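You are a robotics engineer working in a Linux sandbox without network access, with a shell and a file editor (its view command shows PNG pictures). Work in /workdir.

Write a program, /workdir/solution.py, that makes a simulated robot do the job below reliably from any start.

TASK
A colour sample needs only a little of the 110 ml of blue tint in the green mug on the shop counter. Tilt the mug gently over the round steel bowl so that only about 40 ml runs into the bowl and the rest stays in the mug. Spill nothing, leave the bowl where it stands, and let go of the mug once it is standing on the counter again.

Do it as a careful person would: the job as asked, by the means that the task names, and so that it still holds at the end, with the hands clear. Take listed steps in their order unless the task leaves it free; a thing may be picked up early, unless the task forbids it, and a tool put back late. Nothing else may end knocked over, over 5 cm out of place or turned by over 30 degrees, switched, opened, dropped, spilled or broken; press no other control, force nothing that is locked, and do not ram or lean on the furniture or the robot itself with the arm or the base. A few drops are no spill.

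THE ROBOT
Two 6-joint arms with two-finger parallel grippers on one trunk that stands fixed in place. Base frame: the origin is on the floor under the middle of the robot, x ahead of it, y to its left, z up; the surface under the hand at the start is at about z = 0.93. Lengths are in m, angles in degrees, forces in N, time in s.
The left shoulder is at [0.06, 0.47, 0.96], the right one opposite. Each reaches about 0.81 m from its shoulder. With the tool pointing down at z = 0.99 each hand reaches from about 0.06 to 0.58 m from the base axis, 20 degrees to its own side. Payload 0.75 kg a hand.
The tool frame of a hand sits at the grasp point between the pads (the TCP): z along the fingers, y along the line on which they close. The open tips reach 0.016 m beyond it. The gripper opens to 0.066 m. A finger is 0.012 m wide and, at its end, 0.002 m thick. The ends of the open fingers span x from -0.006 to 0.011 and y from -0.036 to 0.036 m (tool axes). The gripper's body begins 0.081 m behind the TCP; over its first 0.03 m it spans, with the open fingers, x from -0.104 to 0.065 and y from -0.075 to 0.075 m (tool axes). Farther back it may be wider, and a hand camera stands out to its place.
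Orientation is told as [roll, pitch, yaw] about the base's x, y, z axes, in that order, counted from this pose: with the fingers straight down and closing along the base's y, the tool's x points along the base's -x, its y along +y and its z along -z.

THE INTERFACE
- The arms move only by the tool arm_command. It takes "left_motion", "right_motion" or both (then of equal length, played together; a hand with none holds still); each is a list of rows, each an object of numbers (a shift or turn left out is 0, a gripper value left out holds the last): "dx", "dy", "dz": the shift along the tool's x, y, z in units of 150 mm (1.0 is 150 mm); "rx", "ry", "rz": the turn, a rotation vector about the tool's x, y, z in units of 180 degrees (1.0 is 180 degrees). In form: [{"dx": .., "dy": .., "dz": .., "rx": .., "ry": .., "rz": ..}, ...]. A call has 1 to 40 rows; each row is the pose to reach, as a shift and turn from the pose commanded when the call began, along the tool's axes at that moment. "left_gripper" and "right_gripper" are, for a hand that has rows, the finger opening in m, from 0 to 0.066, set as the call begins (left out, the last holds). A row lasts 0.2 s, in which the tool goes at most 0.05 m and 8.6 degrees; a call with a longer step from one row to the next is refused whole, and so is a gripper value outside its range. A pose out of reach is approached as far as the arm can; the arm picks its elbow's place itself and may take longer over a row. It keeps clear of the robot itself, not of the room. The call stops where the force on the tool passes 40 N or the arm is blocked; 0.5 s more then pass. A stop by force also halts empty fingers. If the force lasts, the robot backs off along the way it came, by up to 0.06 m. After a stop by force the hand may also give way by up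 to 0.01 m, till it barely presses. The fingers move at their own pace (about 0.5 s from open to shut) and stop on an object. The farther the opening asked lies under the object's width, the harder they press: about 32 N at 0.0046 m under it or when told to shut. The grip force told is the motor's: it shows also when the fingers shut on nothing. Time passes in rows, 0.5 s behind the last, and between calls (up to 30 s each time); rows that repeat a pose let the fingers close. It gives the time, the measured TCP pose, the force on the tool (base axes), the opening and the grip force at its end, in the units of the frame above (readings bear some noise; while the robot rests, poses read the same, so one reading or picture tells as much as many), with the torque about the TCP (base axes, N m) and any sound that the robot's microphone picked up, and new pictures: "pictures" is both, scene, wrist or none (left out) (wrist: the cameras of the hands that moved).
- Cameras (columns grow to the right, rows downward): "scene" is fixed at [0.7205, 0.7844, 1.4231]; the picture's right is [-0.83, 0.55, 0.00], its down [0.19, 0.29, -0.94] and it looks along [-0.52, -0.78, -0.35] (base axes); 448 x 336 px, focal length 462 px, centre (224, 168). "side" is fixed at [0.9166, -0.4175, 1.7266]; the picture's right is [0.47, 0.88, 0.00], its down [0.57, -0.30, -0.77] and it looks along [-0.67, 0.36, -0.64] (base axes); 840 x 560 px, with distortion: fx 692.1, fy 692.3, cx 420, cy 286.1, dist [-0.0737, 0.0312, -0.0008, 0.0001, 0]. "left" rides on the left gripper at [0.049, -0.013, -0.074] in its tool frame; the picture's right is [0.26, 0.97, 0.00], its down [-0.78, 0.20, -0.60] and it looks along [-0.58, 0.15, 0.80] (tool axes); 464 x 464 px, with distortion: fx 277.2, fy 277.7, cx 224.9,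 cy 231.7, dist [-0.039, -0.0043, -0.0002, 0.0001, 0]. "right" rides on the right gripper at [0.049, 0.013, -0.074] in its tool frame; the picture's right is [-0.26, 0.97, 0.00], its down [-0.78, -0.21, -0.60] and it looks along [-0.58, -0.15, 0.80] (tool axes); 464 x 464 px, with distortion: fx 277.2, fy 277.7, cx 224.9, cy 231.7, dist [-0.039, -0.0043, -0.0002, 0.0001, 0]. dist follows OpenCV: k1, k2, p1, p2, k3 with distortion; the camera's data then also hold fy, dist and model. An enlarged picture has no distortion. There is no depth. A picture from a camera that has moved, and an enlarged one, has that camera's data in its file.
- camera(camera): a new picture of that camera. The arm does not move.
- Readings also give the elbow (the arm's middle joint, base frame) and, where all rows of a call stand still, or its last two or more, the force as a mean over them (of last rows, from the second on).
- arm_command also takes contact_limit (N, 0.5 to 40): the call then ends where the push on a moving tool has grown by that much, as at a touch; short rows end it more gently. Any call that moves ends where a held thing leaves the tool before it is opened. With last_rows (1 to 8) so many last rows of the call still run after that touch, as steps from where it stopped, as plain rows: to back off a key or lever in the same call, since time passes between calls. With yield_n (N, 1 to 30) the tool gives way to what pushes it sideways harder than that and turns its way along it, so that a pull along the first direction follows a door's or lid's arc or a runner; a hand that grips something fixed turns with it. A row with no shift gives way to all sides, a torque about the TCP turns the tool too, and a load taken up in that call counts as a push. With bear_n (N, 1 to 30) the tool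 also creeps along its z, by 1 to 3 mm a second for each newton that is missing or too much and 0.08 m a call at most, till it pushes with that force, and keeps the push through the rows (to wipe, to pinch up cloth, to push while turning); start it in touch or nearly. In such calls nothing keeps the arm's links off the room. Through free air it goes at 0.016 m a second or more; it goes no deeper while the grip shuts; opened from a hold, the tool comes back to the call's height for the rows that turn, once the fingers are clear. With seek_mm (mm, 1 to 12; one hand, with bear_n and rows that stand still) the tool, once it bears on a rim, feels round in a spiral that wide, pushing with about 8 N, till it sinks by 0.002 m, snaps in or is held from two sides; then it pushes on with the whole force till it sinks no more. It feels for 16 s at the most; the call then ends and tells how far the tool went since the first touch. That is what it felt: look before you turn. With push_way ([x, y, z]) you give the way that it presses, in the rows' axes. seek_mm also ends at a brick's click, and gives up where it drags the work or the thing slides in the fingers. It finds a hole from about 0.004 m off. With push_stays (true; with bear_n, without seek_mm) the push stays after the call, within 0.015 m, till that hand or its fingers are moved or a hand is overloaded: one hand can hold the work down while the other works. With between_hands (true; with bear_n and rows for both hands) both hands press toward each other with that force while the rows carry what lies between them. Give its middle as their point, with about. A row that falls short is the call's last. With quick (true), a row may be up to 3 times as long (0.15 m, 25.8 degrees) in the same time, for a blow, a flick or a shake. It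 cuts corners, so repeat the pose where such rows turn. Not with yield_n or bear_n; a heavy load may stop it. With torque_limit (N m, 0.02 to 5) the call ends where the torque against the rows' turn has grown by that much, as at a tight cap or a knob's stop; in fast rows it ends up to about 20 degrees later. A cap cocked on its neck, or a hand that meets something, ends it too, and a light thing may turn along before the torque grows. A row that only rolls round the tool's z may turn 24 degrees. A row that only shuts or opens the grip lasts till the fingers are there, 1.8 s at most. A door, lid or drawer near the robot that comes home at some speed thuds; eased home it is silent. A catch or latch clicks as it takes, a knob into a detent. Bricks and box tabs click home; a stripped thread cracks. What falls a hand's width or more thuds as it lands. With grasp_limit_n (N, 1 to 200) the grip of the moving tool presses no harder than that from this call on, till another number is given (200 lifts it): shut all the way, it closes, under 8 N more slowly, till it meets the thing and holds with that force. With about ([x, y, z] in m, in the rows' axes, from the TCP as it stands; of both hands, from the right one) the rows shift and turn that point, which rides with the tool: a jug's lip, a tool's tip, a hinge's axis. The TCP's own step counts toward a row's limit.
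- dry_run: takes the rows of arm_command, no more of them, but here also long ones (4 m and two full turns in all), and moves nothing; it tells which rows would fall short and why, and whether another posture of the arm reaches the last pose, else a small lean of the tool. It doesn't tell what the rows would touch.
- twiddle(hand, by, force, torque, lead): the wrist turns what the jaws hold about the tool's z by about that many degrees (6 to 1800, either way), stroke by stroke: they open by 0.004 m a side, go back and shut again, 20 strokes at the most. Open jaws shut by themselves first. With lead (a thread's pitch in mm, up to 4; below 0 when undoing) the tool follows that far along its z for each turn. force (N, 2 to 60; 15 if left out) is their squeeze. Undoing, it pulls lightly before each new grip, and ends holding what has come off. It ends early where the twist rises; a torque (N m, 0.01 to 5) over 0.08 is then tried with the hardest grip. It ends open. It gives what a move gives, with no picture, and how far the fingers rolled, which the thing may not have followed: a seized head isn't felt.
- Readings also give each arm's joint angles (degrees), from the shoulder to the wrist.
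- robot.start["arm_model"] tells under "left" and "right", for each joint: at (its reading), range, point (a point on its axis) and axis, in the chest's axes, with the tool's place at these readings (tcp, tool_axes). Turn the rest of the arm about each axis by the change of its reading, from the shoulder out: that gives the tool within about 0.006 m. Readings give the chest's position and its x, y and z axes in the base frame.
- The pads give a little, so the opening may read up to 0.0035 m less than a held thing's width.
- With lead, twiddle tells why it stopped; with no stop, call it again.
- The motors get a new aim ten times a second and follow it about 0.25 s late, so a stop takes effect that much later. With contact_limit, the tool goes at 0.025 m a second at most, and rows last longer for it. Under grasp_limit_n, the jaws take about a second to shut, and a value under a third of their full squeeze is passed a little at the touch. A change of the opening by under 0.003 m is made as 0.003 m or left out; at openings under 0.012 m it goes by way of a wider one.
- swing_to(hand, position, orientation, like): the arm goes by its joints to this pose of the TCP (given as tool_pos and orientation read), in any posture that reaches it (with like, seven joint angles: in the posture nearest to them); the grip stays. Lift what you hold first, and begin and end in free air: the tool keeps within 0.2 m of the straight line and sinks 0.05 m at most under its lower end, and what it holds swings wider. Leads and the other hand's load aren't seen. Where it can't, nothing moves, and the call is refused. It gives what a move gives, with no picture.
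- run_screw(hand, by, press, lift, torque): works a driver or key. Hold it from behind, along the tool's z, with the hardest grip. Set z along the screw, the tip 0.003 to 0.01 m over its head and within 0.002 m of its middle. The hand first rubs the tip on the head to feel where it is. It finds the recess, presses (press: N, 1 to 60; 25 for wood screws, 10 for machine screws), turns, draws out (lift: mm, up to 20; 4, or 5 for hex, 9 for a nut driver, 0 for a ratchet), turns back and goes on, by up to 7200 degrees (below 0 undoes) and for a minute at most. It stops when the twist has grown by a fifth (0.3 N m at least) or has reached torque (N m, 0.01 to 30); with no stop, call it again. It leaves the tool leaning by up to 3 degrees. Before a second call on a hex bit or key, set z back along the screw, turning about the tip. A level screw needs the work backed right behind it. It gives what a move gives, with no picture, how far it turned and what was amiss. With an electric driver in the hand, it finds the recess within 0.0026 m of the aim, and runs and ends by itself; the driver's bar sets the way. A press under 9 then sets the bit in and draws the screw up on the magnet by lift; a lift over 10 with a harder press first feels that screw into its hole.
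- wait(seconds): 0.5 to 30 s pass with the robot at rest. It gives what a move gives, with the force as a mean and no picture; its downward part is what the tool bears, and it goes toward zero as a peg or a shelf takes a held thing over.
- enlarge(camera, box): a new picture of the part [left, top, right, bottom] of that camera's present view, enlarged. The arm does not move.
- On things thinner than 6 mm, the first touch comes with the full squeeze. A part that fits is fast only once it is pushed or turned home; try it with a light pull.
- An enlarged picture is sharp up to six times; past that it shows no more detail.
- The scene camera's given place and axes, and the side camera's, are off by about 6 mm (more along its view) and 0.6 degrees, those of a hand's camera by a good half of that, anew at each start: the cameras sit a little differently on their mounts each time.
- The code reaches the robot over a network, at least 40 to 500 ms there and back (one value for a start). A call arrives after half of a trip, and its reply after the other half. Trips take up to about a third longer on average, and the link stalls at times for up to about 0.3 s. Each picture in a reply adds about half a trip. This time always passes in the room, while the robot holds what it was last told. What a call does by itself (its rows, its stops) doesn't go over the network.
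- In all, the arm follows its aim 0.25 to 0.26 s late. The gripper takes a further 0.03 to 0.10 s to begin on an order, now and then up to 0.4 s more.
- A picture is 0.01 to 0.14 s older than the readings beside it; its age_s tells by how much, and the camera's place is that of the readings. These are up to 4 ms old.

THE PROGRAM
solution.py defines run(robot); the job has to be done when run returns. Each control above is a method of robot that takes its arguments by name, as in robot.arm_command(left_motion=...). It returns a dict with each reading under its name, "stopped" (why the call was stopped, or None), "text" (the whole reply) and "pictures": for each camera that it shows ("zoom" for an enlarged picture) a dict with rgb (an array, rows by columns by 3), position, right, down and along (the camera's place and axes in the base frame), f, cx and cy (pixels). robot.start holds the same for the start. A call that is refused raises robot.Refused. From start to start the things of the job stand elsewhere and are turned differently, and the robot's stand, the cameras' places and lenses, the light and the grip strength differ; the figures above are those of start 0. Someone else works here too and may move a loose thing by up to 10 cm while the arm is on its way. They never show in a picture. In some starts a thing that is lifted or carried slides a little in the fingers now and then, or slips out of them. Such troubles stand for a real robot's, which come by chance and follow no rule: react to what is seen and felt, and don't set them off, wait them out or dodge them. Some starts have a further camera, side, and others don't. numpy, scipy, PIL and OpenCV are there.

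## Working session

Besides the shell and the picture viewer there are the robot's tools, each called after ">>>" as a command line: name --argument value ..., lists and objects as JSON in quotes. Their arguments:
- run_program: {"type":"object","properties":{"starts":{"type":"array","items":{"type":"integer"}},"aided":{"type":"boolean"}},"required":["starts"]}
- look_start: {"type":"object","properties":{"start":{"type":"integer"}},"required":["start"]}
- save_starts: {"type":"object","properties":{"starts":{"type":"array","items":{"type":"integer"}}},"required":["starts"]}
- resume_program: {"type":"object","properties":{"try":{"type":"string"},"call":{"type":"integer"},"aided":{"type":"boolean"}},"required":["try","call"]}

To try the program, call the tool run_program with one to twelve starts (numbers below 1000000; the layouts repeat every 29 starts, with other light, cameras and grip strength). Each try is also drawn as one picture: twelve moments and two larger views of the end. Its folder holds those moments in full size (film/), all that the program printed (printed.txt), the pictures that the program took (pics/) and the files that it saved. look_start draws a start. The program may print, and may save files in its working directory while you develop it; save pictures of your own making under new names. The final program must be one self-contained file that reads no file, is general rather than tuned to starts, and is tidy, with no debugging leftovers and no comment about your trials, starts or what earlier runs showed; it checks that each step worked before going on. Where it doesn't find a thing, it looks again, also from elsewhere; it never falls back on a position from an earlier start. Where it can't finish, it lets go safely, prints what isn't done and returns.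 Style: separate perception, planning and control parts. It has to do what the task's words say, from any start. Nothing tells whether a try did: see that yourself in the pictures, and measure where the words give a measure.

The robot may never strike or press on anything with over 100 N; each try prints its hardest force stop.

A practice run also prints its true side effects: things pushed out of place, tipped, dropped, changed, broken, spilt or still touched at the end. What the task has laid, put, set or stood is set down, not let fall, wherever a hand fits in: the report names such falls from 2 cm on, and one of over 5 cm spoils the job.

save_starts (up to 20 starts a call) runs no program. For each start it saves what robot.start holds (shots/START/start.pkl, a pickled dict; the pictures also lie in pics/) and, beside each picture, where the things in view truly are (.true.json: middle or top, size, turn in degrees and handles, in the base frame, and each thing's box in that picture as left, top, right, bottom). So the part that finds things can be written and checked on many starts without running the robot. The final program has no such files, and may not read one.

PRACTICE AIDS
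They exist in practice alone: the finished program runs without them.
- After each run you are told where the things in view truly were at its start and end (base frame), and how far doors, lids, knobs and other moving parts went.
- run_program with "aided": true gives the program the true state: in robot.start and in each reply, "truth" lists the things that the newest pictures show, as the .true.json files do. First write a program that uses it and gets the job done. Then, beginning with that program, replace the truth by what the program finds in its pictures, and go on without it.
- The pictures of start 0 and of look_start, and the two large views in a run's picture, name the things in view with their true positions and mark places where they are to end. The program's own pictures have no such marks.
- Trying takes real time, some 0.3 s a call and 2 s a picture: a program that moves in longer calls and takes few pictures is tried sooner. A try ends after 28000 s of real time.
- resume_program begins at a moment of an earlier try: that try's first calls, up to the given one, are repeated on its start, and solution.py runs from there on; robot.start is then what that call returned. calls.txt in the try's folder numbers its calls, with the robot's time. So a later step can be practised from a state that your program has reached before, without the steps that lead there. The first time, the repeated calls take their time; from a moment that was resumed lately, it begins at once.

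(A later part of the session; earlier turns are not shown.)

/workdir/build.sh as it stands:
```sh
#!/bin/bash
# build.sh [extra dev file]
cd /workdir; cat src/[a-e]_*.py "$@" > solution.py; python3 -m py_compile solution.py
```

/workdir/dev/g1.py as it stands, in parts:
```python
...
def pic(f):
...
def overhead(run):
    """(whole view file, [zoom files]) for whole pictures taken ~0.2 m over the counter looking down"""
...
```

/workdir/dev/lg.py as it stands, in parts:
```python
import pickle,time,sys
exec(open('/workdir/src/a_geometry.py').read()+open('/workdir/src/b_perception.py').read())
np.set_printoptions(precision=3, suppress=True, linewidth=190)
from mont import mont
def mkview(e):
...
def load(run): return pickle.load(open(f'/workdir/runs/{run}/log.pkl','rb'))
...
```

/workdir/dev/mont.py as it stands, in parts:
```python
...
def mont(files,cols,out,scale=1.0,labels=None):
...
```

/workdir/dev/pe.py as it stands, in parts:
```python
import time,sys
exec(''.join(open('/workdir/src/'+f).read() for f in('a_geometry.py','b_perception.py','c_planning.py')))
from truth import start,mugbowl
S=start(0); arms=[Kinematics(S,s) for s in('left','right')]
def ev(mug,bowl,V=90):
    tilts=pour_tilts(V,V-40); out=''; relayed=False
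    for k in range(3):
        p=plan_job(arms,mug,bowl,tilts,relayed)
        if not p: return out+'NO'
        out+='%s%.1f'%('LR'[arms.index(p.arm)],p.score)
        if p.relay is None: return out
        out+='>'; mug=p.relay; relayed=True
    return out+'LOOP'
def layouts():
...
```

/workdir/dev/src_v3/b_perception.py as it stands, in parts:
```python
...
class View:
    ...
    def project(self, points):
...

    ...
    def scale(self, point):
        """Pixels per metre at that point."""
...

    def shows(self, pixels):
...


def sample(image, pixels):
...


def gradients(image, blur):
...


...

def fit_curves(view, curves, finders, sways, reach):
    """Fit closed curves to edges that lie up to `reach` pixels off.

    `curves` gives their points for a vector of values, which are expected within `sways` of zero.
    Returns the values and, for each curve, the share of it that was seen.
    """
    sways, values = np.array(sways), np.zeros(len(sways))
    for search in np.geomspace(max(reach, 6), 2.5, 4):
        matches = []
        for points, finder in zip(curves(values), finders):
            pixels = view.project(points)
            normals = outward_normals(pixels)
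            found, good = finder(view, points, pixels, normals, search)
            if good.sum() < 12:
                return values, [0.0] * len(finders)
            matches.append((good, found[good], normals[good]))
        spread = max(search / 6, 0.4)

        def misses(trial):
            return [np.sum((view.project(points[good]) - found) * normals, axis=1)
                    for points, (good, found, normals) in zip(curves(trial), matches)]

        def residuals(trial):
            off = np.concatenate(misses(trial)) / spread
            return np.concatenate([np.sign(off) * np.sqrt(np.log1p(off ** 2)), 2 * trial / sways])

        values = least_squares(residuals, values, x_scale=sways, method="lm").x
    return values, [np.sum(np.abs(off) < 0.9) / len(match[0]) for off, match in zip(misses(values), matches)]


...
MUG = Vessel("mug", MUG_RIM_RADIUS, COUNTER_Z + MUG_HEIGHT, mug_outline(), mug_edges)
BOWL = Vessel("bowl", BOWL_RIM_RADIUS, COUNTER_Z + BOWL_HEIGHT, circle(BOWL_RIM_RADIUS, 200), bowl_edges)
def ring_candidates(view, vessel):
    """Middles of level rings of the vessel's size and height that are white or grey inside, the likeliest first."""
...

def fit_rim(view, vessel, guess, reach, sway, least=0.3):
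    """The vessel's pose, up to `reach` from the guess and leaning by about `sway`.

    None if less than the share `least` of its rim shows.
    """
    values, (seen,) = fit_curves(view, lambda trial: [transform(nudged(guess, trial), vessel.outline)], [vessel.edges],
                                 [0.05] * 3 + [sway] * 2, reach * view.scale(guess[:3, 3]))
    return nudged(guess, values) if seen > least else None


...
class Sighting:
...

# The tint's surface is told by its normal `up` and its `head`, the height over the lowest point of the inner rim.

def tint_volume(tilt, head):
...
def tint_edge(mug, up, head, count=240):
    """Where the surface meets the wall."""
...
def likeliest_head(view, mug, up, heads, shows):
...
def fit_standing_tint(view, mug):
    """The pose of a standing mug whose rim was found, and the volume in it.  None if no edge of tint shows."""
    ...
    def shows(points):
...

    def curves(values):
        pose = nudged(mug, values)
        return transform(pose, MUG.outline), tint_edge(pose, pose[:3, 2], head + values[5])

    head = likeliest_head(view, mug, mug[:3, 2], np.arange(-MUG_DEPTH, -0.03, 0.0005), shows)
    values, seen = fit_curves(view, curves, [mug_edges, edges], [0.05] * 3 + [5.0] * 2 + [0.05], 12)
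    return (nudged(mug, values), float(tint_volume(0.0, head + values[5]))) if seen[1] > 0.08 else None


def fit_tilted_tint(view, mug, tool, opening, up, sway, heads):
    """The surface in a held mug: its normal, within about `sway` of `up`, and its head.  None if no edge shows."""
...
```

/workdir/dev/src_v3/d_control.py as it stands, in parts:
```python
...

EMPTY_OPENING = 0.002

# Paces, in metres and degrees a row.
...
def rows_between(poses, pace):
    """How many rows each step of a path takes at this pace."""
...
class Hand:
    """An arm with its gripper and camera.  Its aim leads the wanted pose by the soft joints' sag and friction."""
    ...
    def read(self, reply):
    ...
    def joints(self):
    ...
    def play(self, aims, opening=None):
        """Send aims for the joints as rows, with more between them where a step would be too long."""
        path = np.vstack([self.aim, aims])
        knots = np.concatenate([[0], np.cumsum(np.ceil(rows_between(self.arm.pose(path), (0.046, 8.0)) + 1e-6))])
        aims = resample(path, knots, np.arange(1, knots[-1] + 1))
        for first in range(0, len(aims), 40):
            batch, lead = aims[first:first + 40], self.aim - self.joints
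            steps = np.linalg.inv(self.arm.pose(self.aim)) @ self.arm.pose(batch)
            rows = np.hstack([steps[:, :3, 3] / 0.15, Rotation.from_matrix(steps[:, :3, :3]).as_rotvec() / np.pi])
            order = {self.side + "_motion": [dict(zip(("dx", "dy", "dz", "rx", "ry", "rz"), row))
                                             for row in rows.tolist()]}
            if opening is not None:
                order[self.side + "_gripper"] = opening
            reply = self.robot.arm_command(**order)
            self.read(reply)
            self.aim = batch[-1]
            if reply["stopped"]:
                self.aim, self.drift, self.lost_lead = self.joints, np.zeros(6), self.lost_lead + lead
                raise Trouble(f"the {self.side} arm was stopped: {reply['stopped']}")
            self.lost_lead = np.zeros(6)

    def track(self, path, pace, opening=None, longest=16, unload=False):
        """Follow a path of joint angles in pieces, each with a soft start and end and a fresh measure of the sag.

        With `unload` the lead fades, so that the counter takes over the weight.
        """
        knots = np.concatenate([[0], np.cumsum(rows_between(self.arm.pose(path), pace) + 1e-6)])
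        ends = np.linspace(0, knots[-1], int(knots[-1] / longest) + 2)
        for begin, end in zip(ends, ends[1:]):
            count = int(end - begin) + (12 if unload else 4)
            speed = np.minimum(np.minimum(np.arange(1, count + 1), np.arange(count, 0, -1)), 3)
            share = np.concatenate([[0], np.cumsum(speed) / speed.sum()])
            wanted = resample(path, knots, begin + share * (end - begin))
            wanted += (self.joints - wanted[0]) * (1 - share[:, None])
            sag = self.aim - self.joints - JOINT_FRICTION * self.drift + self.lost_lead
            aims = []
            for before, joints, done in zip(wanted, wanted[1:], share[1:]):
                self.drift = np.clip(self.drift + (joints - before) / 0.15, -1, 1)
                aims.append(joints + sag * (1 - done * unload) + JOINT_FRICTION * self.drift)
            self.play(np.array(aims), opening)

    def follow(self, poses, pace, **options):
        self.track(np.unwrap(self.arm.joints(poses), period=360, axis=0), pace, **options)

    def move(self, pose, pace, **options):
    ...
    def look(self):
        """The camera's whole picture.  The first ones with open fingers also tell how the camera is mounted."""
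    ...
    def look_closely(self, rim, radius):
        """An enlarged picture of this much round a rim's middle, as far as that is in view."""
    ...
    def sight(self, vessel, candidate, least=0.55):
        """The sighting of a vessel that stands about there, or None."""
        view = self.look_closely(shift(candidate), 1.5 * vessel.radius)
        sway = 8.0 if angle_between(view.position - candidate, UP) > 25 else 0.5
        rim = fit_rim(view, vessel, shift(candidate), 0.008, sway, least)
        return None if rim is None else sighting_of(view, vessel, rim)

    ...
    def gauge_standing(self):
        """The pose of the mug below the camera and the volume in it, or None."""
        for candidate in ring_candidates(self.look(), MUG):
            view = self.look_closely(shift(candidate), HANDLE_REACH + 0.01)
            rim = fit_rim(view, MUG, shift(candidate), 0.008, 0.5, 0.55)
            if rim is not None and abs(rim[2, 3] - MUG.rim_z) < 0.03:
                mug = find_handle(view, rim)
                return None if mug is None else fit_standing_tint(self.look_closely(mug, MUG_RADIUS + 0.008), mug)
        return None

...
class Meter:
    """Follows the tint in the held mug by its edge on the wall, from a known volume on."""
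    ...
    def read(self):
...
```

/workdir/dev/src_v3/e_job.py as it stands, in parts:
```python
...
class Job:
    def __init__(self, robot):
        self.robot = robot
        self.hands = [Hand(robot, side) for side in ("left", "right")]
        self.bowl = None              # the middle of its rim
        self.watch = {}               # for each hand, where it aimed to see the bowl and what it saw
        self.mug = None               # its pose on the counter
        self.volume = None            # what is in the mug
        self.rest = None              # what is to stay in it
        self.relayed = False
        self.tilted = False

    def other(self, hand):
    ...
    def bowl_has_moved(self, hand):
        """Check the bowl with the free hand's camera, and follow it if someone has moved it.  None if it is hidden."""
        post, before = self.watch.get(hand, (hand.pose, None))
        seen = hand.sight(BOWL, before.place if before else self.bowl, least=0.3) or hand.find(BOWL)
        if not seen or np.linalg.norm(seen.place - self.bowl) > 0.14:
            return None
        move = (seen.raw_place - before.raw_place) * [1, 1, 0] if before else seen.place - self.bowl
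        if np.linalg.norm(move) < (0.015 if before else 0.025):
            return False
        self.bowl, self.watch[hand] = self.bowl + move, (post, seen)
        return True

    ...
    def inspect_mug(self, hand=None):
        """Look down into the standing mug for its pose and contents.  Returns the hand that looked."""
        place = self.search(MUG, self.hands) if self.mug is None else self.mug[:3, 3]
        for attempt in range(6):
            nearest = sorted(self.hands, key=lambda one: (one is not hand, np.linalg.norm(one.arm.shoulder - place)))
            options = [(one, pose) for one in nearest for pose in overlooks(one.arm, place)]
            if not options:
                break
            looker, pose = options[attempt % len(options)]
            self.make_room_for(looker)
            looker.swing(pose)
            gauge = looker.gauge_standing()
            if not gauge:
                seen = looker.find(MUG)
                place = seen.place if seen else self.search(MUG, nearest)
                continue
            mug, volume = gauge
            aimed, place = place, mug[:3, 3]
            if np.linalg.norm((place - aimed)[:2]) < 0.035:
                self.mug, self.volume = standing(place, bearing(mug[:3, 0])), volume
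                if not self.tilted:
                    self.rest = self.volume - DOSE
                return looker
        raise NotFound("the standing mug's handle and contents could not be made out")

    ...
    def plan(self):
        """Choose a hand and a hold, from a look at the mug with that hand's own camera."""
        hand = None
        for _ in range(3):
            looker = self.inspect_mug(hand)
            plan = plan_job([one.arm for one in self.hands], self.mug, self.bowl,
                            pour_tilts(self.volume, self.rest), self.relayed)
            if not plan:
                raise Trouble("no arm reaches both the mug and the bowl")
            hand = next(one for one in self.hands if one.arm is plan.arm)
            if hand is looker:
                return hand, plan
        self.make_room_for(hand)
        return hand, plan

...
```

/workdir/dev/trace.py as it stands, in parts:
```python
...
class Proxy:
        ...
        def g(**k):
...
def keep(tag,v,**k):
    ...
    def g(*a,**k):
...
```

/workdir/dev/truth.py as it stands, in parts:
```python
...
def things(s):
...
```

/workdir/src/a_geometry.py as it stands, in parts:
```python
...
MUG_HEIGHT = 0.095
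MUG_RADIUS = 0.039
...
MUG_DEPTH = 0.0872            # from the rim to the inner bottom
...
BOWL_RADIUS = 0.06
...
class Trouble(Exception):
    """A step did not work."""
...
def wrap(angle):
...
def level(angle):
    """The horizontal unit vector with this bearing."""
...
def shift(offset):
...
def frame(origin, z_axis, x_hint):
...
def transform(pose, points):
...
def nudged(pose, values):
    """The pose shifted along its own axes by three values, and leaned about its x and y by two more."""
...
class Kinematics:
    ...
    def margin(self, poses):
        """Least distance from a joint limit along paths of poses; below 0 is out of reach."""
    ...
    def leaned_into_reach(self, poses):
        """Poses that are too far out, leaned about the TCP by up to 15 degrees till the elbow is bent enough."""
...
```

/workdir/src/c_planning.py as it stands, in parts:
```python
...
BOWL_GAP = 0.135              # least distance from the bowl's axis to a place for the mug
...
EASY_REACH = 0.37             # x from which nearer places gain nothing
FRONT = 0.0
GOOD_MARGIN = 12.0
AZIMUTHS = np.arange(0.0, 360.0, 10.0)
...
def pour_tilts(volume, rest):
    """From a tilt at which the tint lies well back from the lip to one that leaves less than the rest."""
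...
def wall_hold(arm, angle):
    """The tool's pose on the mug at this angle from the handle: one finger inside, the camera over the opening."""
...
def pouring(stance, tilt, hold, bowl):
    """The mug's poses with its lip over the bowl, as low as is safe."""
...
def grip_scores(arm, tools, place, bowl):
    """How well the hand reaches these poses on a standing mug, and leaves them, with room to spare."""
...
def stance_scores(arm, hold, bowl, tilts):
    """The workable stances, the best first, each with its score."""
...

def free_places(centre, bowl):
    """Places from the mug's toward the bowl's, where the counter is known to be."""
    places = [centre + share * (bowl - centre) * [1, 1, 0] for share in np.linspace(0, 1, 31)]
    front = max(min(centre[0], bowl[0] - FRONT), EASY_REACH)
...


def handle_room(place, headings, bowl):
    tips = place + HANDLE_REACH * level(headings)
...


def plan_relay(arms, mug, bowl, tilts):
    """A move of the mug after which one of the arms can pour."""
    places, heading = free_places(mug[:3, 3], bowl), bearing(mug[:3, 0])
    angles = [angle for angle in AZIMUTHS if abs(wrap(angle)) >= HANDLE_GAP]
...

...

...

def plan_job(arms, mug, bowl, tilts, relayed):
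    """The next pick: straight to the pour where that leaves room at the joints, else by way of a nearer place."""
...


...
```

```bash
cd /workdir; python3 - <<'E'
def sub(f,a,b,n=1):
    s=open('src/'+f).read(); assert s.count(a)>=1,(f,a); open('src/'+f,'w').write(s.replace(a,b) if n==0 else s.replace(a,b,n))
f='b_perception.py'
sub(f,'def fit_curves(view, curves, finders, sways, reach):','def fit_curves(view, curves, finders, sways, reach, slack=0.9):')
sub(f,'the share of it that was seen.','the share of it that was seen within `slack` pixels.')
sub(f,'np.abs(off) < 0.9)','np.abs(off) < slack)')
sub(f,'def fit_rim(view, vessel, guess, reach, sway, least=0.3):','def fit_rim(view, vessel, guess, reach, sway, least=0.3, slack=0.9):')
sub(f,'reach * view.scale(guess[:3, 3]))','reach * view.scale(guess[:3, 3]), slack)')
sub(f,'''    def curves(values):
        pose = nudged(mug, values)
        return transform(pose, MUG.outline), tint_edge(pose, pose[:3, 2], head + values[5])

    head = likeliest_head(view, mug, mug[:3, 2], np.arange(-MUG_DEPTH, -0.03, 0.0005), shows)
    values, seen = fit_curves(view, curves, [mug_edges, edges], [0.05] * 3 + [5.0] * 2 + [0.05], 12)
    return (nudged(mug, values), float(tint_volume(0.0, head + values[5]))) if seen[1] > 0.08 else None
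''','''    def curves(values):
        pose = nudged(mug, values)
        return transform(pose, MUG.outline), tint_edge(pose, pose[:3, 2], head + values[5])

    head = likeliest_head(view, mug, mug[:3, 2], np.arange(-MUG_DEPTH, -0.03, 0.0005), shows)
    for reach in (24, 12):
        values, seen = fit_curves(view, curves, [mug_edges, edges], [0.05] * 3 + [5.0] * 2 + [0.05], reach)
        mug, head = nudged(mug, values), head + values[5]
    return (mug, float(tint_volume(0.0, head))) if seen[1] > 0.3 else None
''')
sub(f,'''# The tint's surface is told''','''def counter_before(view, mug):
    """How far the bare counter is seen to run from a standing mug's axis toward the robot."""
    counter = frame(mug[:3, 3] - MUG_HEIGHT * mug[:3, 2], mug[:3, 2], level(0.0))
    points = np.mgrid[0:-0.2:-0.002, -0.15:0.15:0.002, 0:1][..., 0].transpose(1, 2, 0)
    pixels = view.project(transform(counter, points))
    red, green, blue = np.moveaxis(sample(cv2.GaussianBlur(view.rgb, (0, 0), 1), pixels), -1, 0)
    hue = np.degrees(np.arctan2(green - blue, red - green))
    brown = view.shows(pixels) & (red - blue > 0.1 * red + 3) & (red > green)
    if brown[:15].mean() < 0.2:
        return 0.0
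    alike = brown & (np.abs(hue - np.median(hue[:15][brown[:15]])) < 14)
    return -points[np.append(alike[:-1].mean(axis=1) < 0.3, True).argmax(), 0, 0]


# The tint's surface is told''')
E
cd dev; cat > g4.py <<'E'
from g1 import *
from truth import mugbowl
runs=sorted(r.split('/')[-2] for r in glob.glob('/workdir/runs/01[789]*/log.pkl'))
for run in runs:
    L=[e for e in load(run) if e['tag']=='stand']; o=[]
    O=overhead(run)
    for e in L:
        v=mkview(e); g=fit_standing_tint(v,e['mug'])
        if g is None: o.append('NONE'); continue
        f=min(O,key=lambda x:np.linalg.norm(v.position-x[2]))[0]; w=pic(f); w.pose=v.pose@np.linalg.inv(pic(min(O,key=lambda x:np.linalg.norm(v.position-x[2]))[1][-1]).pose)@w.pose
        t=e['truth']; tx=t['centre'][0]-.019*np.cos(np.radians(t['yaw']))
        o.append('%.1f(%+.1f) e%.0f'%(g[1],g[1]-e['out'][1] if e['out'] else np.nan,1e3*(tx-counter_before(w,g[0]))))
    print(run[9:],' | '.join(o[:7]))
E
python3 g4.py
```

```text
14 88.1(+0.0) e199 | 46.8(-0.0) e191
29 85.9(+0.0) e397 | 41.1(-0.0) e259
4 81.7(-0.0) e186 | 81.8(-0.0) e352 | 81.7(-0.0) e352 | 81.9(-0.0) e354 | 81.8(+0.0) e353 | 81.6(+0.0) e352 | 81.7(-0.0) e352
6 100.9(-0.1) e358 | 60.4(-0.0) e256
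26 85.9(+0.0) e432 | 84.5(-0.0) e300 | 49.7(+0.0) e297
29 85.5(+0.1) e395 | 40.6(-0.0) e260
5 75.9(+0.0) e190 | 33.7(-0.0) e255
116 110.5(+0.0) e397 | 70.5(+0.0) e261
117 110.5(-0.0) e203 | 109.4(+0.1) e255 | 109.6(-0.0) e359 | 111.1(+35.5) e257 | 110.0(-0.0) e343 | 65.6(+0.0) e259
123 108.3(-0.1) e328 | 108.2(+0.1) e410 | 70.5(+0.1) e357
124 106.8(+0.0) e190 | 106.4(-0.0) e257 | 106.0(-0.0) e287
132 84.6(-0.0) e276 | 84.2(-0.0) e311 | 82.1(-0.0) e313 | 41.2(+0.0) e253
136 90.6(-0.0) e255 | 90.3(-0.1) e307 | 89.7(-0.0) e361 | 50.8(-0.1) e306
137 109.7(-0.0) e364 | 109.4(+0.0) e364 | 109.6(+0.0) e364 | 109.5(-0.0) e364 | 110.5(+0.0) e360 | 110.6(+0.0) e362 | 110.4(+0.0) e360
139 82.0(+0.0) e466 | 37.6(-0.0) e425
142 78.0(-0.0) e434 | 80.2(+0.0) e409 | 80.3(-0.0) e409 | 35.5(-0.0) e309
143 108.0(-0.0) e499 | 108.1(-0.0) e308 | 108.1(+0.0) e376 | 65.6(+0.0) e306
```

```bash
cd /workdir/dev; cat > g5.py <<'E'
from g1 import *
def rect(run,k):
    L=[e for e in load(run) if e['tag']=='stand']; O=overhead(run); e=L[k]; v=mkview(e); g=fit_standing_tint(v,e['mug'])
    o=min(O,key=lambda x:np.linalg.norm(v.position-x[2])); w=pic(o[0]); w.pose=v.pose@np.linalg.inv(pic(o[1][-1]).pose)@w.pose
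    t=e['truth']; return w,g[0],t['centre'][0]-.019*np.cos(np.radians(t['yaw']))
if __name__=='__main__':
  data=[]
  for run in sorted(r.split('/')[-2] for r in glob.glob('/workdir/runs/01[789]*/log.pkl')):
    for k in range(min(4,len([e for e in load(run) if e['tag']=='stand']))): data.append((run,k)+rect(run,k))
  pickle.dump(data,open('edge.pkl','wb'))
  ims=[];labs=[]
  for run,k,view,mug,tx in data:
    if k: continue
    counter = frame(mug[:3, 3] - MUG_HEIGHT * mug[:3, 2], mug[:3, 2], level(0.0))
    points = np.mgrid[0.05:-0.2:-0.001, 0.15:-0.15:-0.001, 0:1][..., 0].transpose(1, 2, 0)
    ims.append(sample(view.rgb,view.project(transform(counter, points)))[:,:,::-1].astype(np.uint8).copy()); labs.append(run[9:])
  mont(ims,5,'m1.png',0.7,labs)
E
python3 g5.py
```

```text
(no output)
```

View /workdir/dev/m1.png

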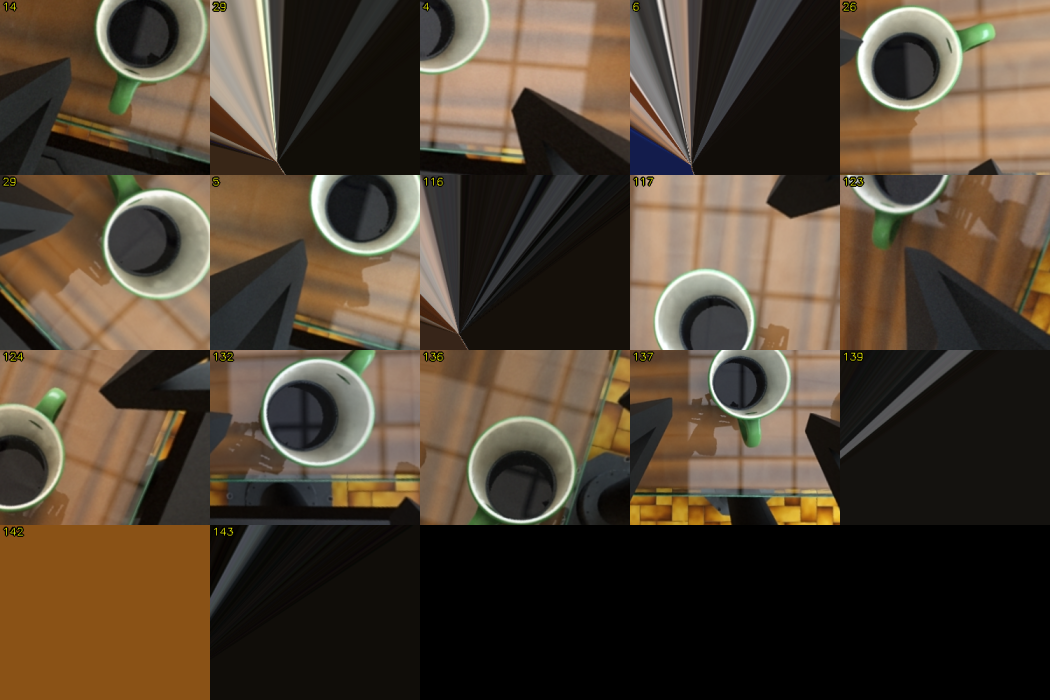

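```bash
cd /workdir/dev; sed -i 's/w.pose=v.pose@np.linalg.inv(pic(o\[1\]\[-1\]).pose)@w.pose/w.pose=v.pose/' g5.py; python3 g5.py; cat > g6.py <<'E'
from g1 import *
data=pickle.load(open('edge.pkl','rb'))
print(' '.join('%s.%d:%.0f'%(run[9:],k,1e3*(tx-counter_before(view,mug))) for run,k,view,mug,tx in data))
E
python3 g6.py
```

```text
14.0:257 14.1:251 29.0:259 29.1:259 4.0:258 4.1:256 4.2:260 4.3:256 6.0:254 6.1:256 26.0:238 26.1:302 26.2:299 29.0:259 29.1:260 5.0:256 5.1:255 116.0:259 116.1:261 117.0:259 117.1:255 117.2:259 117.3:257 123.0:360 123.1:356 123.2:357 124.0:258 124.1:257 124.2:255 132.0:318 132.1:311 132.2:253 132.3:253 136.0:303 136.1:307 136.2:307 136.3:306 137.0:364 137.1:364 137.2:366 137.3:364 139.0:268 139.1:425 142.0:290 142.1:409 142.2:309 142.3:309 143.0:313 143.1:308 143.2:308 143.3:306
```

View /workdir/dev/m1.png

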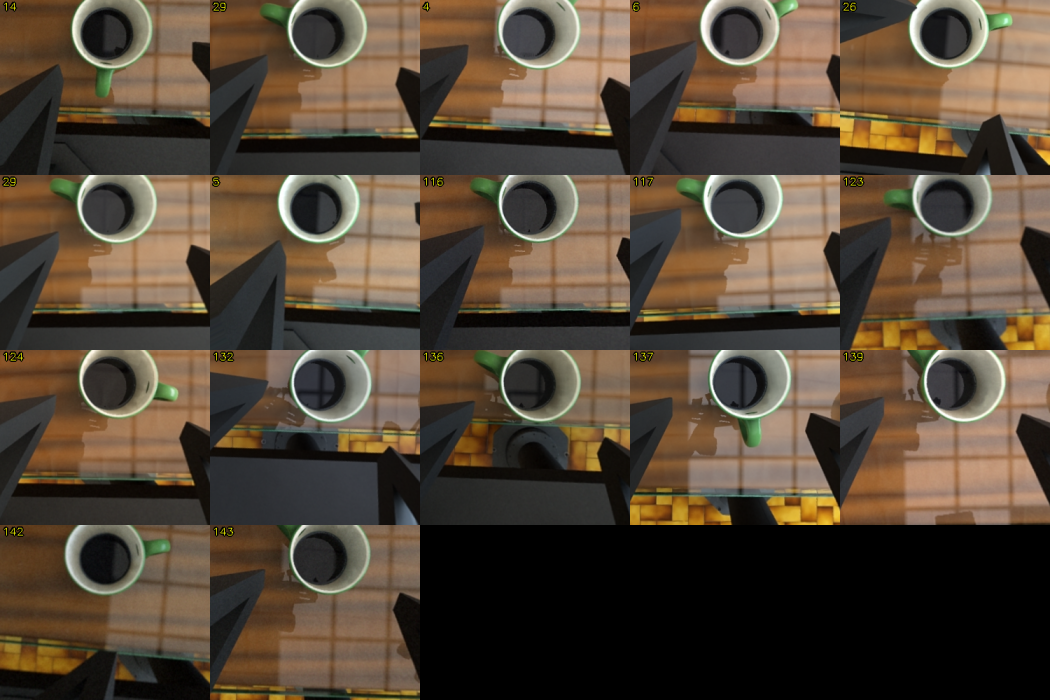

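```bash
cd /workdir; python3 - <<'E'
s=open('src/b_perception.py').read()
a=s.index('def counter_before'); b=s.index("# The tint's surface is told")
s=s[:a]+'''def counter_before(view, mug):
    """How far the counter's smooth brown is seen to run from a standing mug's axis toward the robot."""
    counter = frame(mug[:3, 3] - MUG_HEIGHT * mug[:3, 2], mug[:3, 2], level(0.0))
    points = np.mgrid[0:-0.2:-0.002, -0.15:0.15:0.002, 0:1][..., 0].transpose(1, 2, 0)
    pixels = view.project(transform(counter, points))
    red, green, blue = np.moveaxis(sample(cv2.GaussianBlur(view.rgb, (0, 0), 1), pixels), -1, 0)
    smooth = maximum_filter(np.hypot(*gradients(np.log(green + 20), 0.7)), 5) < 0.07
    bare = view.shows(pixels) & (red > green) & (red > blue + 3) & smooth
    return -points[np.append(bare[:-1].mean(axis=1) < 0.2, True).argmax(), 0, 0]


'''+s[b:]
open('src/b_perception.py','w').write(s)
E
cd dev; python3 g6.py; cat > g7.py <<'E'
from g1 import *
data=pickle.load(open('edge.pkl','rb'))
for i,(run,k,view,mug,tx) in enumerate(data):
    if i not in (2,10,22,26,33,37,38,39,40): continue
    counter = frame(mug[:3, 3] - MUG_HEIGHT * mug[:3, 2], mug[:3, 2], level(0.0))
    points = np.mgrid[0:-0.2:-0.002, -0.15:0.15:0.002, 0:1][..., 0].transpose(1, 2, 0)
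    pixels = view.project(transform(counter, points))
    red, green, blue = np.moveaxis(sample(cv2.GaussianBlur(view.rgb, (0, 0), 1), pixels), -1, 0)
    smooth = maximum_filter(np.hypot(*gradients(np.log(green + 20), 0.7)), 5) < 0.07
    bare = view.shows(pixels) & (red > green) & (red > blue + 3) & smooth
    print(run[9:],k,round(tx*1e3),' '.join('%d'%x for x in (bare.mean(1)*100)[::3]))
E
python3 g7.py
```

```text
14.0:273 14.1:265 29.0:261 29.1:259 4.0:258 4.1:266 4.2:308 4.3:306 6.0:256 6.1:264 26.0:324 26.1:306 26.2:305 29.0:259 29.1:260 5.0:258 5.1:257 116.0:363 116.1:259 117.0:361 117.1:359 117.2:263 117.3:261 123.0:362 123.1:360 123.2:359 124.0:258 124.1:267 124.2:267 132.0:318 132.1:311 132.2:269 132.3:269 136.0:305 136.1:319 136.2:319 136.3:316 137.0:496 137.1:504 137.2:508 137.3:506 139.0:444 139.1:417 142.0:306 142.1:409 142.2:317 142.3:319 143.0:455 143.1:352 143.2:314 143.3:316
29 0 397 60 58 58 60 56 51 46 36 39 52 53 51 60 61 58 60 60 42 47 67 65 51 26 2 0 0 39 0 0 0 0 0 0 0
26 0 434 46 46 51 60 62 59 60 40 54 92 95 94 94 96 95 95 96 66 20 20 27 35 22 17 20 20 17 5 8 30 30 20 14 18
117 3 343 37 36 32 32 33 54 55 56 58 59 64 66 72 41 5 2 16 8 0 1 0 0 0 0 0 0 0 0 0 0 0 2 0 0
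124 0 388 63 62 46 31 30 46 47 50 40 57 52 44 60 64 68 72 74 68 63 64 42 24 6 1 1 67 4 2 43 91 92 93 94 95
136 0 357 52 51 54 42 28 34 44 42 30 6 1 15 6 3 3 4 12 18 27 14 14 38 15 4 2 2 1 1 1 2 2 2 2 4
137 0 514 49 45 33 16 15 6 20 27 24 29 28 37 46 52 55 54 48 32 32 60 62 64 68 68 31 4 0 3 2 10 14 19 17 20
137 1 514 31 20 17 8 10 17 14 30 32 32 32 32 40 46 48 54 59 43 36 60 61 60 60 62 42 8 0 3 4 11 10 22 13 18
137 2 514 36 16 8 6 5 12 27 26 30 34 32 42 45 48 52 55 35 8 8 57 59 61 63 66 25 0 0 0 10 10 22 12 15 27
137 3 514 34 22 15 8 9 17 26 30 33 36 32 34 42 47 50 52 60 40 41 62 60 59 61 62 44 8 0 0 6 12 10 22 13 18
```

```bash
cd /workdir/dev; cat > g8.py <<'E'
from g1 import *
from scipy.ndimage import uniform_filter
data=pickle.load(open('edge.pkl','rb'))
E={26:310,142:310,143:310,136:310,123:360,137:360}
def cb(view,mug,thr,share,mode):
    counter = frame(mug[:3, 3] - MUG_HEIGHT * mug[:3, 2], mug[:3, 2], level(0.0))
    points = np.mgrid[-0.05:-0.2:-0.002, -0.15:0.15:0.002, 0:1][..., 0].transpose(1, 2, 0)
    pixels = view.project(transform(counter, points))
    red, green, blue = np.moveaxis(sample(cv2.GaussianBlur(view.rgb, (0, 0), 1), pixels), -1, 0)
    g=np.hypot(*gradients(np.log(green + 20) if mode==0 else np.log((green+20)/(red+20)), 0.7))
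    smooth = maximum_filter(g, 5) < thr
    bare = view.shows(pixels) & (red > green) & (red > blue + 3) & smooth
    return -points[np.append(bare[:-1].mean(axis=1) < share, True).argmax(), 0, 0]
for mode,thr,share in((0,.07,.2),(0,.1,.25),(1,.03,.25),(1,.04,.25),(1,.04,.35),(1,.05,.35),(1,.06,.35)):
    print(mode,thr,share,' '.join('%.0f'%(1e3*(tx-cb(view,mug,thr,share,mode))-E.get(int(run[9:]),260)) for run,k,view,mug,tx in data))
print([run[9:] for run,*_ in data])
E
python3 g8.py
```

```text
0 0.07 0.2 13 5 1 -1 -2 6 8 6 -4 4 14 -4 -5 -1 -0 -2 -3 31 -1 3 -1 3 1 2 -0 -1 -2 -25 -27 6 -1 -3 -3 -5 1 1 2 4 4 54 4 14 9 -4 1 7 9 9 10 4 6
0 0.1 0.25 -3 -3 -1 -1 -4 -2 0 6 -6 -0 -34 -10 -15 -1 -2 -6 -7 -1 -1 1 -3 -1 -3 -2 -2 -7 -2 -27 -29 2 -1 -3 -19 -11 -3 -5 2 4 4 6 4 6 9 -28 -7 -3 9 7 6 -2 2
1 0.03 0.25 5 -1 5 5 4 4 8 4 2 2 8 6 3 7 6 2 1 7 7 5 1 5 3 10 2 1 6 -25 -33 6 3 -1 1 -3 1 1 2 58 56 56 56 6 9 2 1 7 9 5 8 4 2
1 0.04 0.25 5 -3 5 5 0 2 4 -0 2 2 2 4 1 5 4 -0 -1 5 5 3 1 5 3 8 -0 1 6 -39 -47 4 1 -5 -3 -3 -1 1 2 6 6 8 6 6 9 -0 -1 5 5 5 6 4 2
1 0.04 0.35 5 -1 5 5 4 4 6 4 2 2 4 6 3 5 4 2 3 7 7 9 1 5 3 10 2 3 6 -33 -29 6 3 1 1 -3 1 1 2 8 8 10 10 6 9 2 47 7 7 9 6 4 2
1 0.05 0.35 5 -3 5 3 2 2 4 2 2 2 4 6 3 5 4 2 1 5 5 5 1 3 3 8 -0 1 4 -39 -49 2 3 1 1 -3 -1 1 2 8 6 8 8 6 7 -0 -1 5 7 7 6 4 2
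1 0.06 0.35 3 -3 3 3 0 0 2 -0 0 2 -4 6 3 3 4 -2 -3 3 3 3 -1 3 3 4 -0 -1 2 -173 -53 2 1 -1 -1 -3 -1 1 2 6 6 6 6 6 7 -4 -3 5 5 5 4 2 2
['14', '14', '29', '29', '4', '4', '4', '4', '6', '6', '26', '26', '26', '29', '29', '5', '5', '116', '116', '117', '117', '117', '117', '123', '123', '123', '124', '124', '124', '132', '132', '132', '132', '136', '136', '136', '136', '137', '137', '137', '137', '139', '139', '142', '142', '142', '142', '143', '143', '143', '143']
```

```bash
cd /workdir; python3 - <<'E'
def sub(f,a,b,n=1):
    s=open('src/'+f).read(); assert s.count(a)>=1,(f,a); open('src/'+f,'w').write(s.replace(a,b) if n==0 else s.replace(a,b,n))
f='b_perception.py'
s=open('src/'+f).read()
a=s.index('def counter_before'); b=s.index("# The tint's surface is told")
s=s[:a]+'''def counter_edge(view, mug):
    """The x up to which the counter's even brown is seen to run from a standing mug toward the robot."""
    counter = frame(mug[:3, 3] - MUG_HEIGHT * mug[:3, 2], mug[:3, 2], level(0.0))
    points = np.mgrid[-0.05:-0.2:-0.002, -0.15:0.15:0.002, 0:1][..., 0].transpose(1, 2, 0)
    pixels = view.project(transform(counter, points))
    red, green, blue = np.moveaxis(sample(cv2.GaussianBlur(view.rgb, (0, 0), 1), pixels), -1, 0)
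    even = maximum_filter(np.hypot(*gradients(np.log((green + 20) / (red + 20)), 0.7)), 5) < 0.045
    bare = view.shows(pixels) & (red > green) & (red > blue + 3) & even
    return mug[0, 3] + points[np.append(bare[:-1].mean(axis=1) < 0.35, True).argmax(), 0, 0]


'''+s[b:]
open('src/'+f,'w').write(s)

f='c_planning.py'
sub(f,'FRONT = 0.0\n','EDGE_GAP = 0.052               # least distance from the counter\'s edge to the mug\'s axis\n')
s=open('src/'+f).read()
a=s.index('def free_places'); b=s.index("def handle_room")
s=s[:a]+'''def free_places(centre, bowl, edge=np.inf):
    """Places from the mug's toward the bowl's, and before these as far as the counter's edge allows."""
    places = [centre + share * (bowl - centre) * [1, 1, 0] for share in np.linspace(0, 1, 31)]
    front = max(edge + EDGE_GAP, bowl[0] - BOWL_RADIUS, EASY_REACH)
    places += [np.array([front, place[1], place[2]]) for place in places if place[0] > front]
    own = [centre] if np.linalg.norm((centre - bowl)[:2]) > BOWL_RADIUS + MUG_RADIUS + 0.015 else []
    return own + [place for place in places if np.linalg.norm((place - bowl)[:2]) > BOWL_GAP]


'''+s[b:]
open('src/'+f,'w').write(s)
sub(f,'def plan_relay(arms, mug, bowl, tilts):','def plan_relay(arms, mug, bowl, edge, tilts):')
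sub(f,'free_places(mug[:3, 3], bowl), bearing','free_places(mug[:3, 3], bowl, edge), bearing')
sub(f,'def plan_job(arms, mug, bowl, tilts, relayed):','def plan_job(arms, mug, bowl, edge, tilts, relayed):')
sub(f,'plan_relay(arms, mug, bowl, tilts)\n','plan_relay(arms, mug, bowl, edge, tilts)\n')

f='d_control.py'
sub(f,'''EMPTY_OPENING = 0.002
''','''LEAST_AIM = np.array([-np.inf, -np.inf, 19.0, -np.inf, 4.0, -np.inf])    # keeps elbow and wrist from flipping
EMPTY_OPENING = 0.002
''')
sub(f,'''            self.play(np.array(aims), opening)
''','''            self.play(np.maximum(aims, LEAST_AIM), opening)
            if rows_between(np.array([self.pose, self.arm.pose(wanted[-1])]), (0.08, 25.0))[0] > 1:
                raise Trouble(f"the {self.side} arm did not follow")
''')
sub(f,'''        self.track(np.unwrap(self.arm.joints(poses), period=360, axis=0), pace, **options)
''','''        self.track(np.unwrap(self.arm.joints(self.arm.leaned_into_reach(poses)), period=360, axis=0), pace, **options)
''')
sub(f,'''            reply = self.robot.arm_command(**order)
''','''            try:
                reply = self.robot.arm_command(**order)
            except self.robot.Refused as refusal:
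                raise Trouble(f"a move of the {self.side} arm was refused: {refusal}") from refusal
''')
sub(f,'sway, least)\n','sway, least, 0.9 if vessel is BOWL else 2.0)\n')
sub(f,'''        """The pose of the mug below the camera and the volume in it, or None."""
        for candidate in ring_candidates(self.look(), MUG):
''','''        """The pose of the mug below the camera, the volume in it and the counter's edge, or None."""
        whole = self.look()
        for candidate in ring_candidates(whole, MUG):
''')
sub(f,'0.008, 0.5, 0.55)','0.008, 0.5, 0.55, slack=2.5)')
sub(f,'''                return None if mug is None else fit_standing_tint(self.look_closely(mug, MUG_RADIUS + 0.008), mug)
''','''                tint = None if mug is None else fit_standing_tint(self.look_closely(mug, MUG_RADIUS + 0.008), mug)
                return tint and (*tint, counter_edge(whole, tint[0]))
''')
f='e_job.py'
sub(f,'''        self.volume = None ''','''        self.edge = None              # the x of the counter's near edge
        self.volume = None ''')
sub(f,'''            mug, volume = gauge
''','''            mug, volume, edge = gauge
''')
sub(f,'''                if not self.tilted:
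''','''                if not self.relayed:
                    self.edge = edge
                if not self.tilted:
''')
sub(f,'self.mug, self.bowl,\n','self.mug, self.bowl, self.edge,\n')
E
cd dev; sed -i 's/def ev(mug,bowl,V=90)/def ev(mug,bowl,V=90,edge=.36)/; s/plan_job(arms,mug,bowl,tilts/plan_job(arms,mug,bowl,edge,tilts/' pe.py
cat > pe2.py <<'E'
from pe import *
from truth import things
from multiprocessing import Pool
L={s:(m,b) for s,m,b in layouts()}
def edge(s):
    return [t['centre'][0] for t in things(s) if t['name']=='eyelet dish'][0]-.325
def job(s):
    m,b=L[s]; o=[]
    for dm,db,V in(((0,0),(0,0),75),((0,0),(0,0),110),((.022,-.015),(.005,-.01),110),((.022,-.015),(.022,-.015),110),((-.02,.015),(0,0.01),110)):
        o.append(ev(shift([*dm,0])@m,b+[*db,0],V,edge(s)+dm[0]+.006))
    return '%d e%.2f '%(s,edge(s))+' '.join(o)
if __name__=='__main__':
    print('\n'.join(Pool(2).map(job,eval(sys.argv[1]))))
E
time python3 pe2.py "range(29)"
```

```text
multiprocessing.pool.RemoteTraceback: 
"""
Traceback (most recent call last):
  File "/workdir/dev/pe2.py", line 10, in job
    o.append(ev(shift([*dm,0])@m,b+[*db,0],V,edge(s)+dm[0]+.006))
                                             ~~~~^^^
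  File "/workdir/dev/pe2.py", line 6, in edge
    return [t['centre'][0] for t in things(s) if t['name']=='eyelet dish'][0]-.325
           ~~~~~~~~~~~~~~~~~~~~~~~~~~~~~~~~~~~~~~~~~~~~~~~~~~~~~~~~~~~~~~~^^^
IndexError: list index out of range
"""

The above exception was the direct cause of the following exception:

Traceback (most recent call last):
  File "/workdir/dev/pe2.py", line 13, in <module>
    print('\n'.join(Pool(2).map(job,eval(sys.argv[1]))))
                    ~~~~~~~~~~~^^^^^^^^^^^^^^^^^^^^^^^
IndexError: list index out of range

real	0m4.411s
user	0m4.527s
sys	0m0.087s
```

```bash
cd /workdir/dev; python3 - <<'E'
s=open('pe2.py').read()
s=s.replace("""    return [t['centre'][0] for t in things(s) if t['name']=='eyelet dish'][0]-.325""","""    T=things(s); x=[t['centre'][0]-.325 for t in T if 'dish' in t['name']]+[t['centre'][0]-.30 for t in T if t['name']=='coat button']
    return min(x) if x else .36""")
open('pe2.py','w').write(s)
E
time python3 pe2.py "range(29)"
```

```text
0 e0.26 L10.0 L7.8 L7.8>R8.3 L7.7>R8.2 L8.9
1 e0.26 L10.0 L7.8>R13.3 L7.8>R12.2 L7.8>R12.7 L8.9
2 e0.26 L11.5 L11.9 L10.4 L10.0 L11.7
3 e0.31 L11.8 L10.4 L10.1 L8.9 L10.7
4 e0.26 L7.8>R12.3 L7.8>R12.3 L7.8>R12.5 L7.8>R13.1 L7.8>R12.2
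5 e0.26 L13.0 L12.9 L12.2 L12.0 L12.9
6 e0.26 L12.4 L12.2 L12.1 L11.9 L12.2
7 e0.36 L6.5>L10.0 L4.7>L7.2 L3.7>L5.8 L0.7>L3.1 L8.8
8 e0.26 L7.7>R12.4 L7.7>R12.4 L7.7>R13.3 L7.7>R12.8 L7.7>R13.4
9 e0.26 L12.2 L9.9 L9.1 L6.5>L8.0 L11.6
10 e0.26 L12.4 L12.3 L12.2 L12.1 L12.3
11 e0.31 L12.0 L10.3 L10.2 L10.0 L11.7
12 e0.31 L11.7 L10.0 L8.9 L7.4>R7.4 L10.3
13 e0.26 L12.9 L12.7 L12.1 L10.2 L12.8
14 e0.26 L13.3 L13.1 L13.0 L12.9 L13.1
15 e0.31 L12.6 L11.9 L11.8 L11.7 L12.0
16 e0.26 L7.8>R12.3 L7.8>R12.3 L7.8>R12.0 L7.8>R12.0 L7.8>R12.1
17 e0.26 L12.6 L10.5 L10.4 L10.1 L11.7
18 e0.31 L10.4 L11.2 L6.9 L7.3>R6.9 L11.2
19 e0.31 L11.5 L10.0 L8.9 L7.2 L10.1
20 e0.31 L7.8>R13.6 L7.8>R13.4 L7.8>R13.5 L7.7>R12.0 L7.8>R12.7
21 e0.36 L7.5 L4.1 NO NO L5.8
22 e0.26 L12.1 L11.8 L11.3 L10.3 L11.9
23 e0.26 L9.7 L7.7>R9.1 L7.7>R10.1 L7.7>R8.5 L7.6>R7.8
24 e0.26 L12.9 L12.8 L12.6 L11.5 L11.9
25 e0.26 L11.7 L9.6 L8.7 L7.8>R13.4 L10.1
26 e0.31 L7.4>R12.3 L7.4>R12.3 L7.4>R12.9 L7.4>R12.5 L7.4>R13.3
27 e0.31 L8.6 L7.8>R12.6 L3.9 L3.4>R6.7 L7.8>R13.4
28 e0.31 L12.3 L12.0 L10.4 L10.2 L12.1
real	0m26.070s
user	0m47.657s
sys	0m0.079s
```

```bash
cd /workdir/dev; cat > pe3.py <<'E'
from pe import *
np.set_printoptions(precision=1,suppress=True,linewidth=170)
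L={s:(m,b) for s,m,b in layouts()}
m,b=L[21]; b=b+[.005,-.01,0]; arm=arms[0]; tilts=pour_tilts(110,70)
for dm in((0,0),(.01,-.01),(.022,-.015)):
  mm=shift([*dm,0])@m
  holds=wall_hold(arm,AZIMUTHS); g=grip_scores(arm,mm@holds,mm[:3,3],b); print(dm,[(int(wrap(a)),round(x,1)) for a,x in zip(AZIMUTHS,g) if x>-5])
hold=wall_hold(arm,100)
for sc,st in stance_scores(arm,hold,b,tilts)[:4]:
    P=pouring(st,tilts,hold,b)@hold
    print(round(sc,1),wrap(st.lip-100),st.heading,np.linalg.norm(st.inset),[arm.margin(p[None]).round(1).item() for p in P],'\n',arm.joints(P)[[0,2,4]],P[:,2,3]*1e3)
rng=np.random.default_rng(0); m,b=L[21]
print([ev(shift([*(d:=rng.normal(0,.009,2)),0])@m,b+[*rng.normal([0,-.005],.006),0],V,.366+d[0]) for V in [110]*10+[95]*5])
E
python3 pe3.py
```

```text
(0, 0) [(-180, np.float64(-1.1)), (-170, np.float64(7.3)), (-160, np.float64(11.7)), (-150, np.float64(11.9)), (-140, np.float64(0.2)), (-120, np.float64(3.0)), (-110, np.float64(15.6)), (-100, np.float64(19.3)), (-90, np.float64(17.4)), (-80, np.float64(14.6)), (-70, np.float64(10.7)), (-60, np.float64(4.8))]
(0.01, -0.01) [(-170, np.float64(1.9)), (-160, np.float64(7.5)), (-150, np.float64(11.1)), (-140, np.float64(-0.4)), (-120, np.float64(3.0)), (-110, np.float64(15.4)), (-100, np.float64(16.3)), (-90, np.float64(14.3)), (-80, np.float64(11.1)), (-70, np.float64(6.2)), (-60, np.float64(-2.6))]
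(0.022, -0.015) [(-160, np.float64(2.2)), (-150, np.float64(7.1)), (-140, np.float64(-0.4)), (-120, np.float64(2.5)), (-110, np.float64(13.8)), (-100, np.float64(13.3)), (-90, np.float64(11.2)), (-80, np.float64(7.4)), (-70, np.float64(1.1))]
1.3 125.0 170.0 0.024 [2.3, 8.5, 12.8, 16.1, 18.4] 
 [[  59.3   45.2   33.1  -47.7   46.7 -157.3]
 [  60.8   39.5   52.3  -79.    37.5 -128.3]
 [  61.8   39.    62.4 -109.4   40.9 -101.4]] [1122.2 1119.5 1115.7 1110.9 1108.7]
0.0 125.0 160.0 0.024 [0.1, 10.9, 10.4, 11.5, 16.1] 
 [[  56.6   42.5   38.   -36.6   36.6 -168.9]
 [  57.8   37.1   56.5  -78.3   24.4 -129.8]
 [  58.6   36.6   66.7 -122.5   30.1  -88.8]] [1122.2 1119.5 1115.7 1110.9 1108.7]
['L2.7', 'L3.3', 'L6.8>R4.2', 'L7.8>R8.1', 'L4.0', 'L4.0', 'L2.5', 'L6.8>R3.8', 'L3.4', 'L4.3', 'L6.4>R9.7', 'L5.8', 'L4.1', 'L6.7', 'L6.1']
```

```bash
cd /workdir; python3 - <<'E'
def sub(f,a,b,n=1):
    s=open('src/'+f).read(); assert s.count(a)>=1,(f,a); open('src/'+f,'w').write(s.replace(a,b) if n==0 else s.replace(a,b,n))
sub('e_job.py','hand.sight(BOWL, before.place if before else self.bowl, least=0.3)','hand.sight(BOWL, before.raw_place if before else self.bowl, least=0.4)')
E
cat > dev/e11.py <<'E'
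_stage=Job.stage
def _stage2(j,h,t):
    STATE['job']=j
    try: o=_stage(j,h,t)
    finally: STATE['job']=None
    keep('other',j.other(h).look(),mug=h.mug,bowl=j.bowl,side=h.side)
    return o
Job.stage=_stage2
_ch2=Hand.check_hold
def _chk(h):
    j=STATE.get('job')
    if j: keep('own',h.look(),mug=h.mug,bowl=j.bowl,side=h.side,tool=h.pose)
    return _ch2(h)
Hand.check_hold=_chk
_mi=Meter.__init__
def _mi2(m,h,v):
    keep('ownm',h.look(),mug=h.mug,side=h.side,tool=h.pose); _mi(m,h,v)
Meter.__init__=_mi2
E
./build.sh dev/trace.py dev/e11.py
```

```text
(no output)
```

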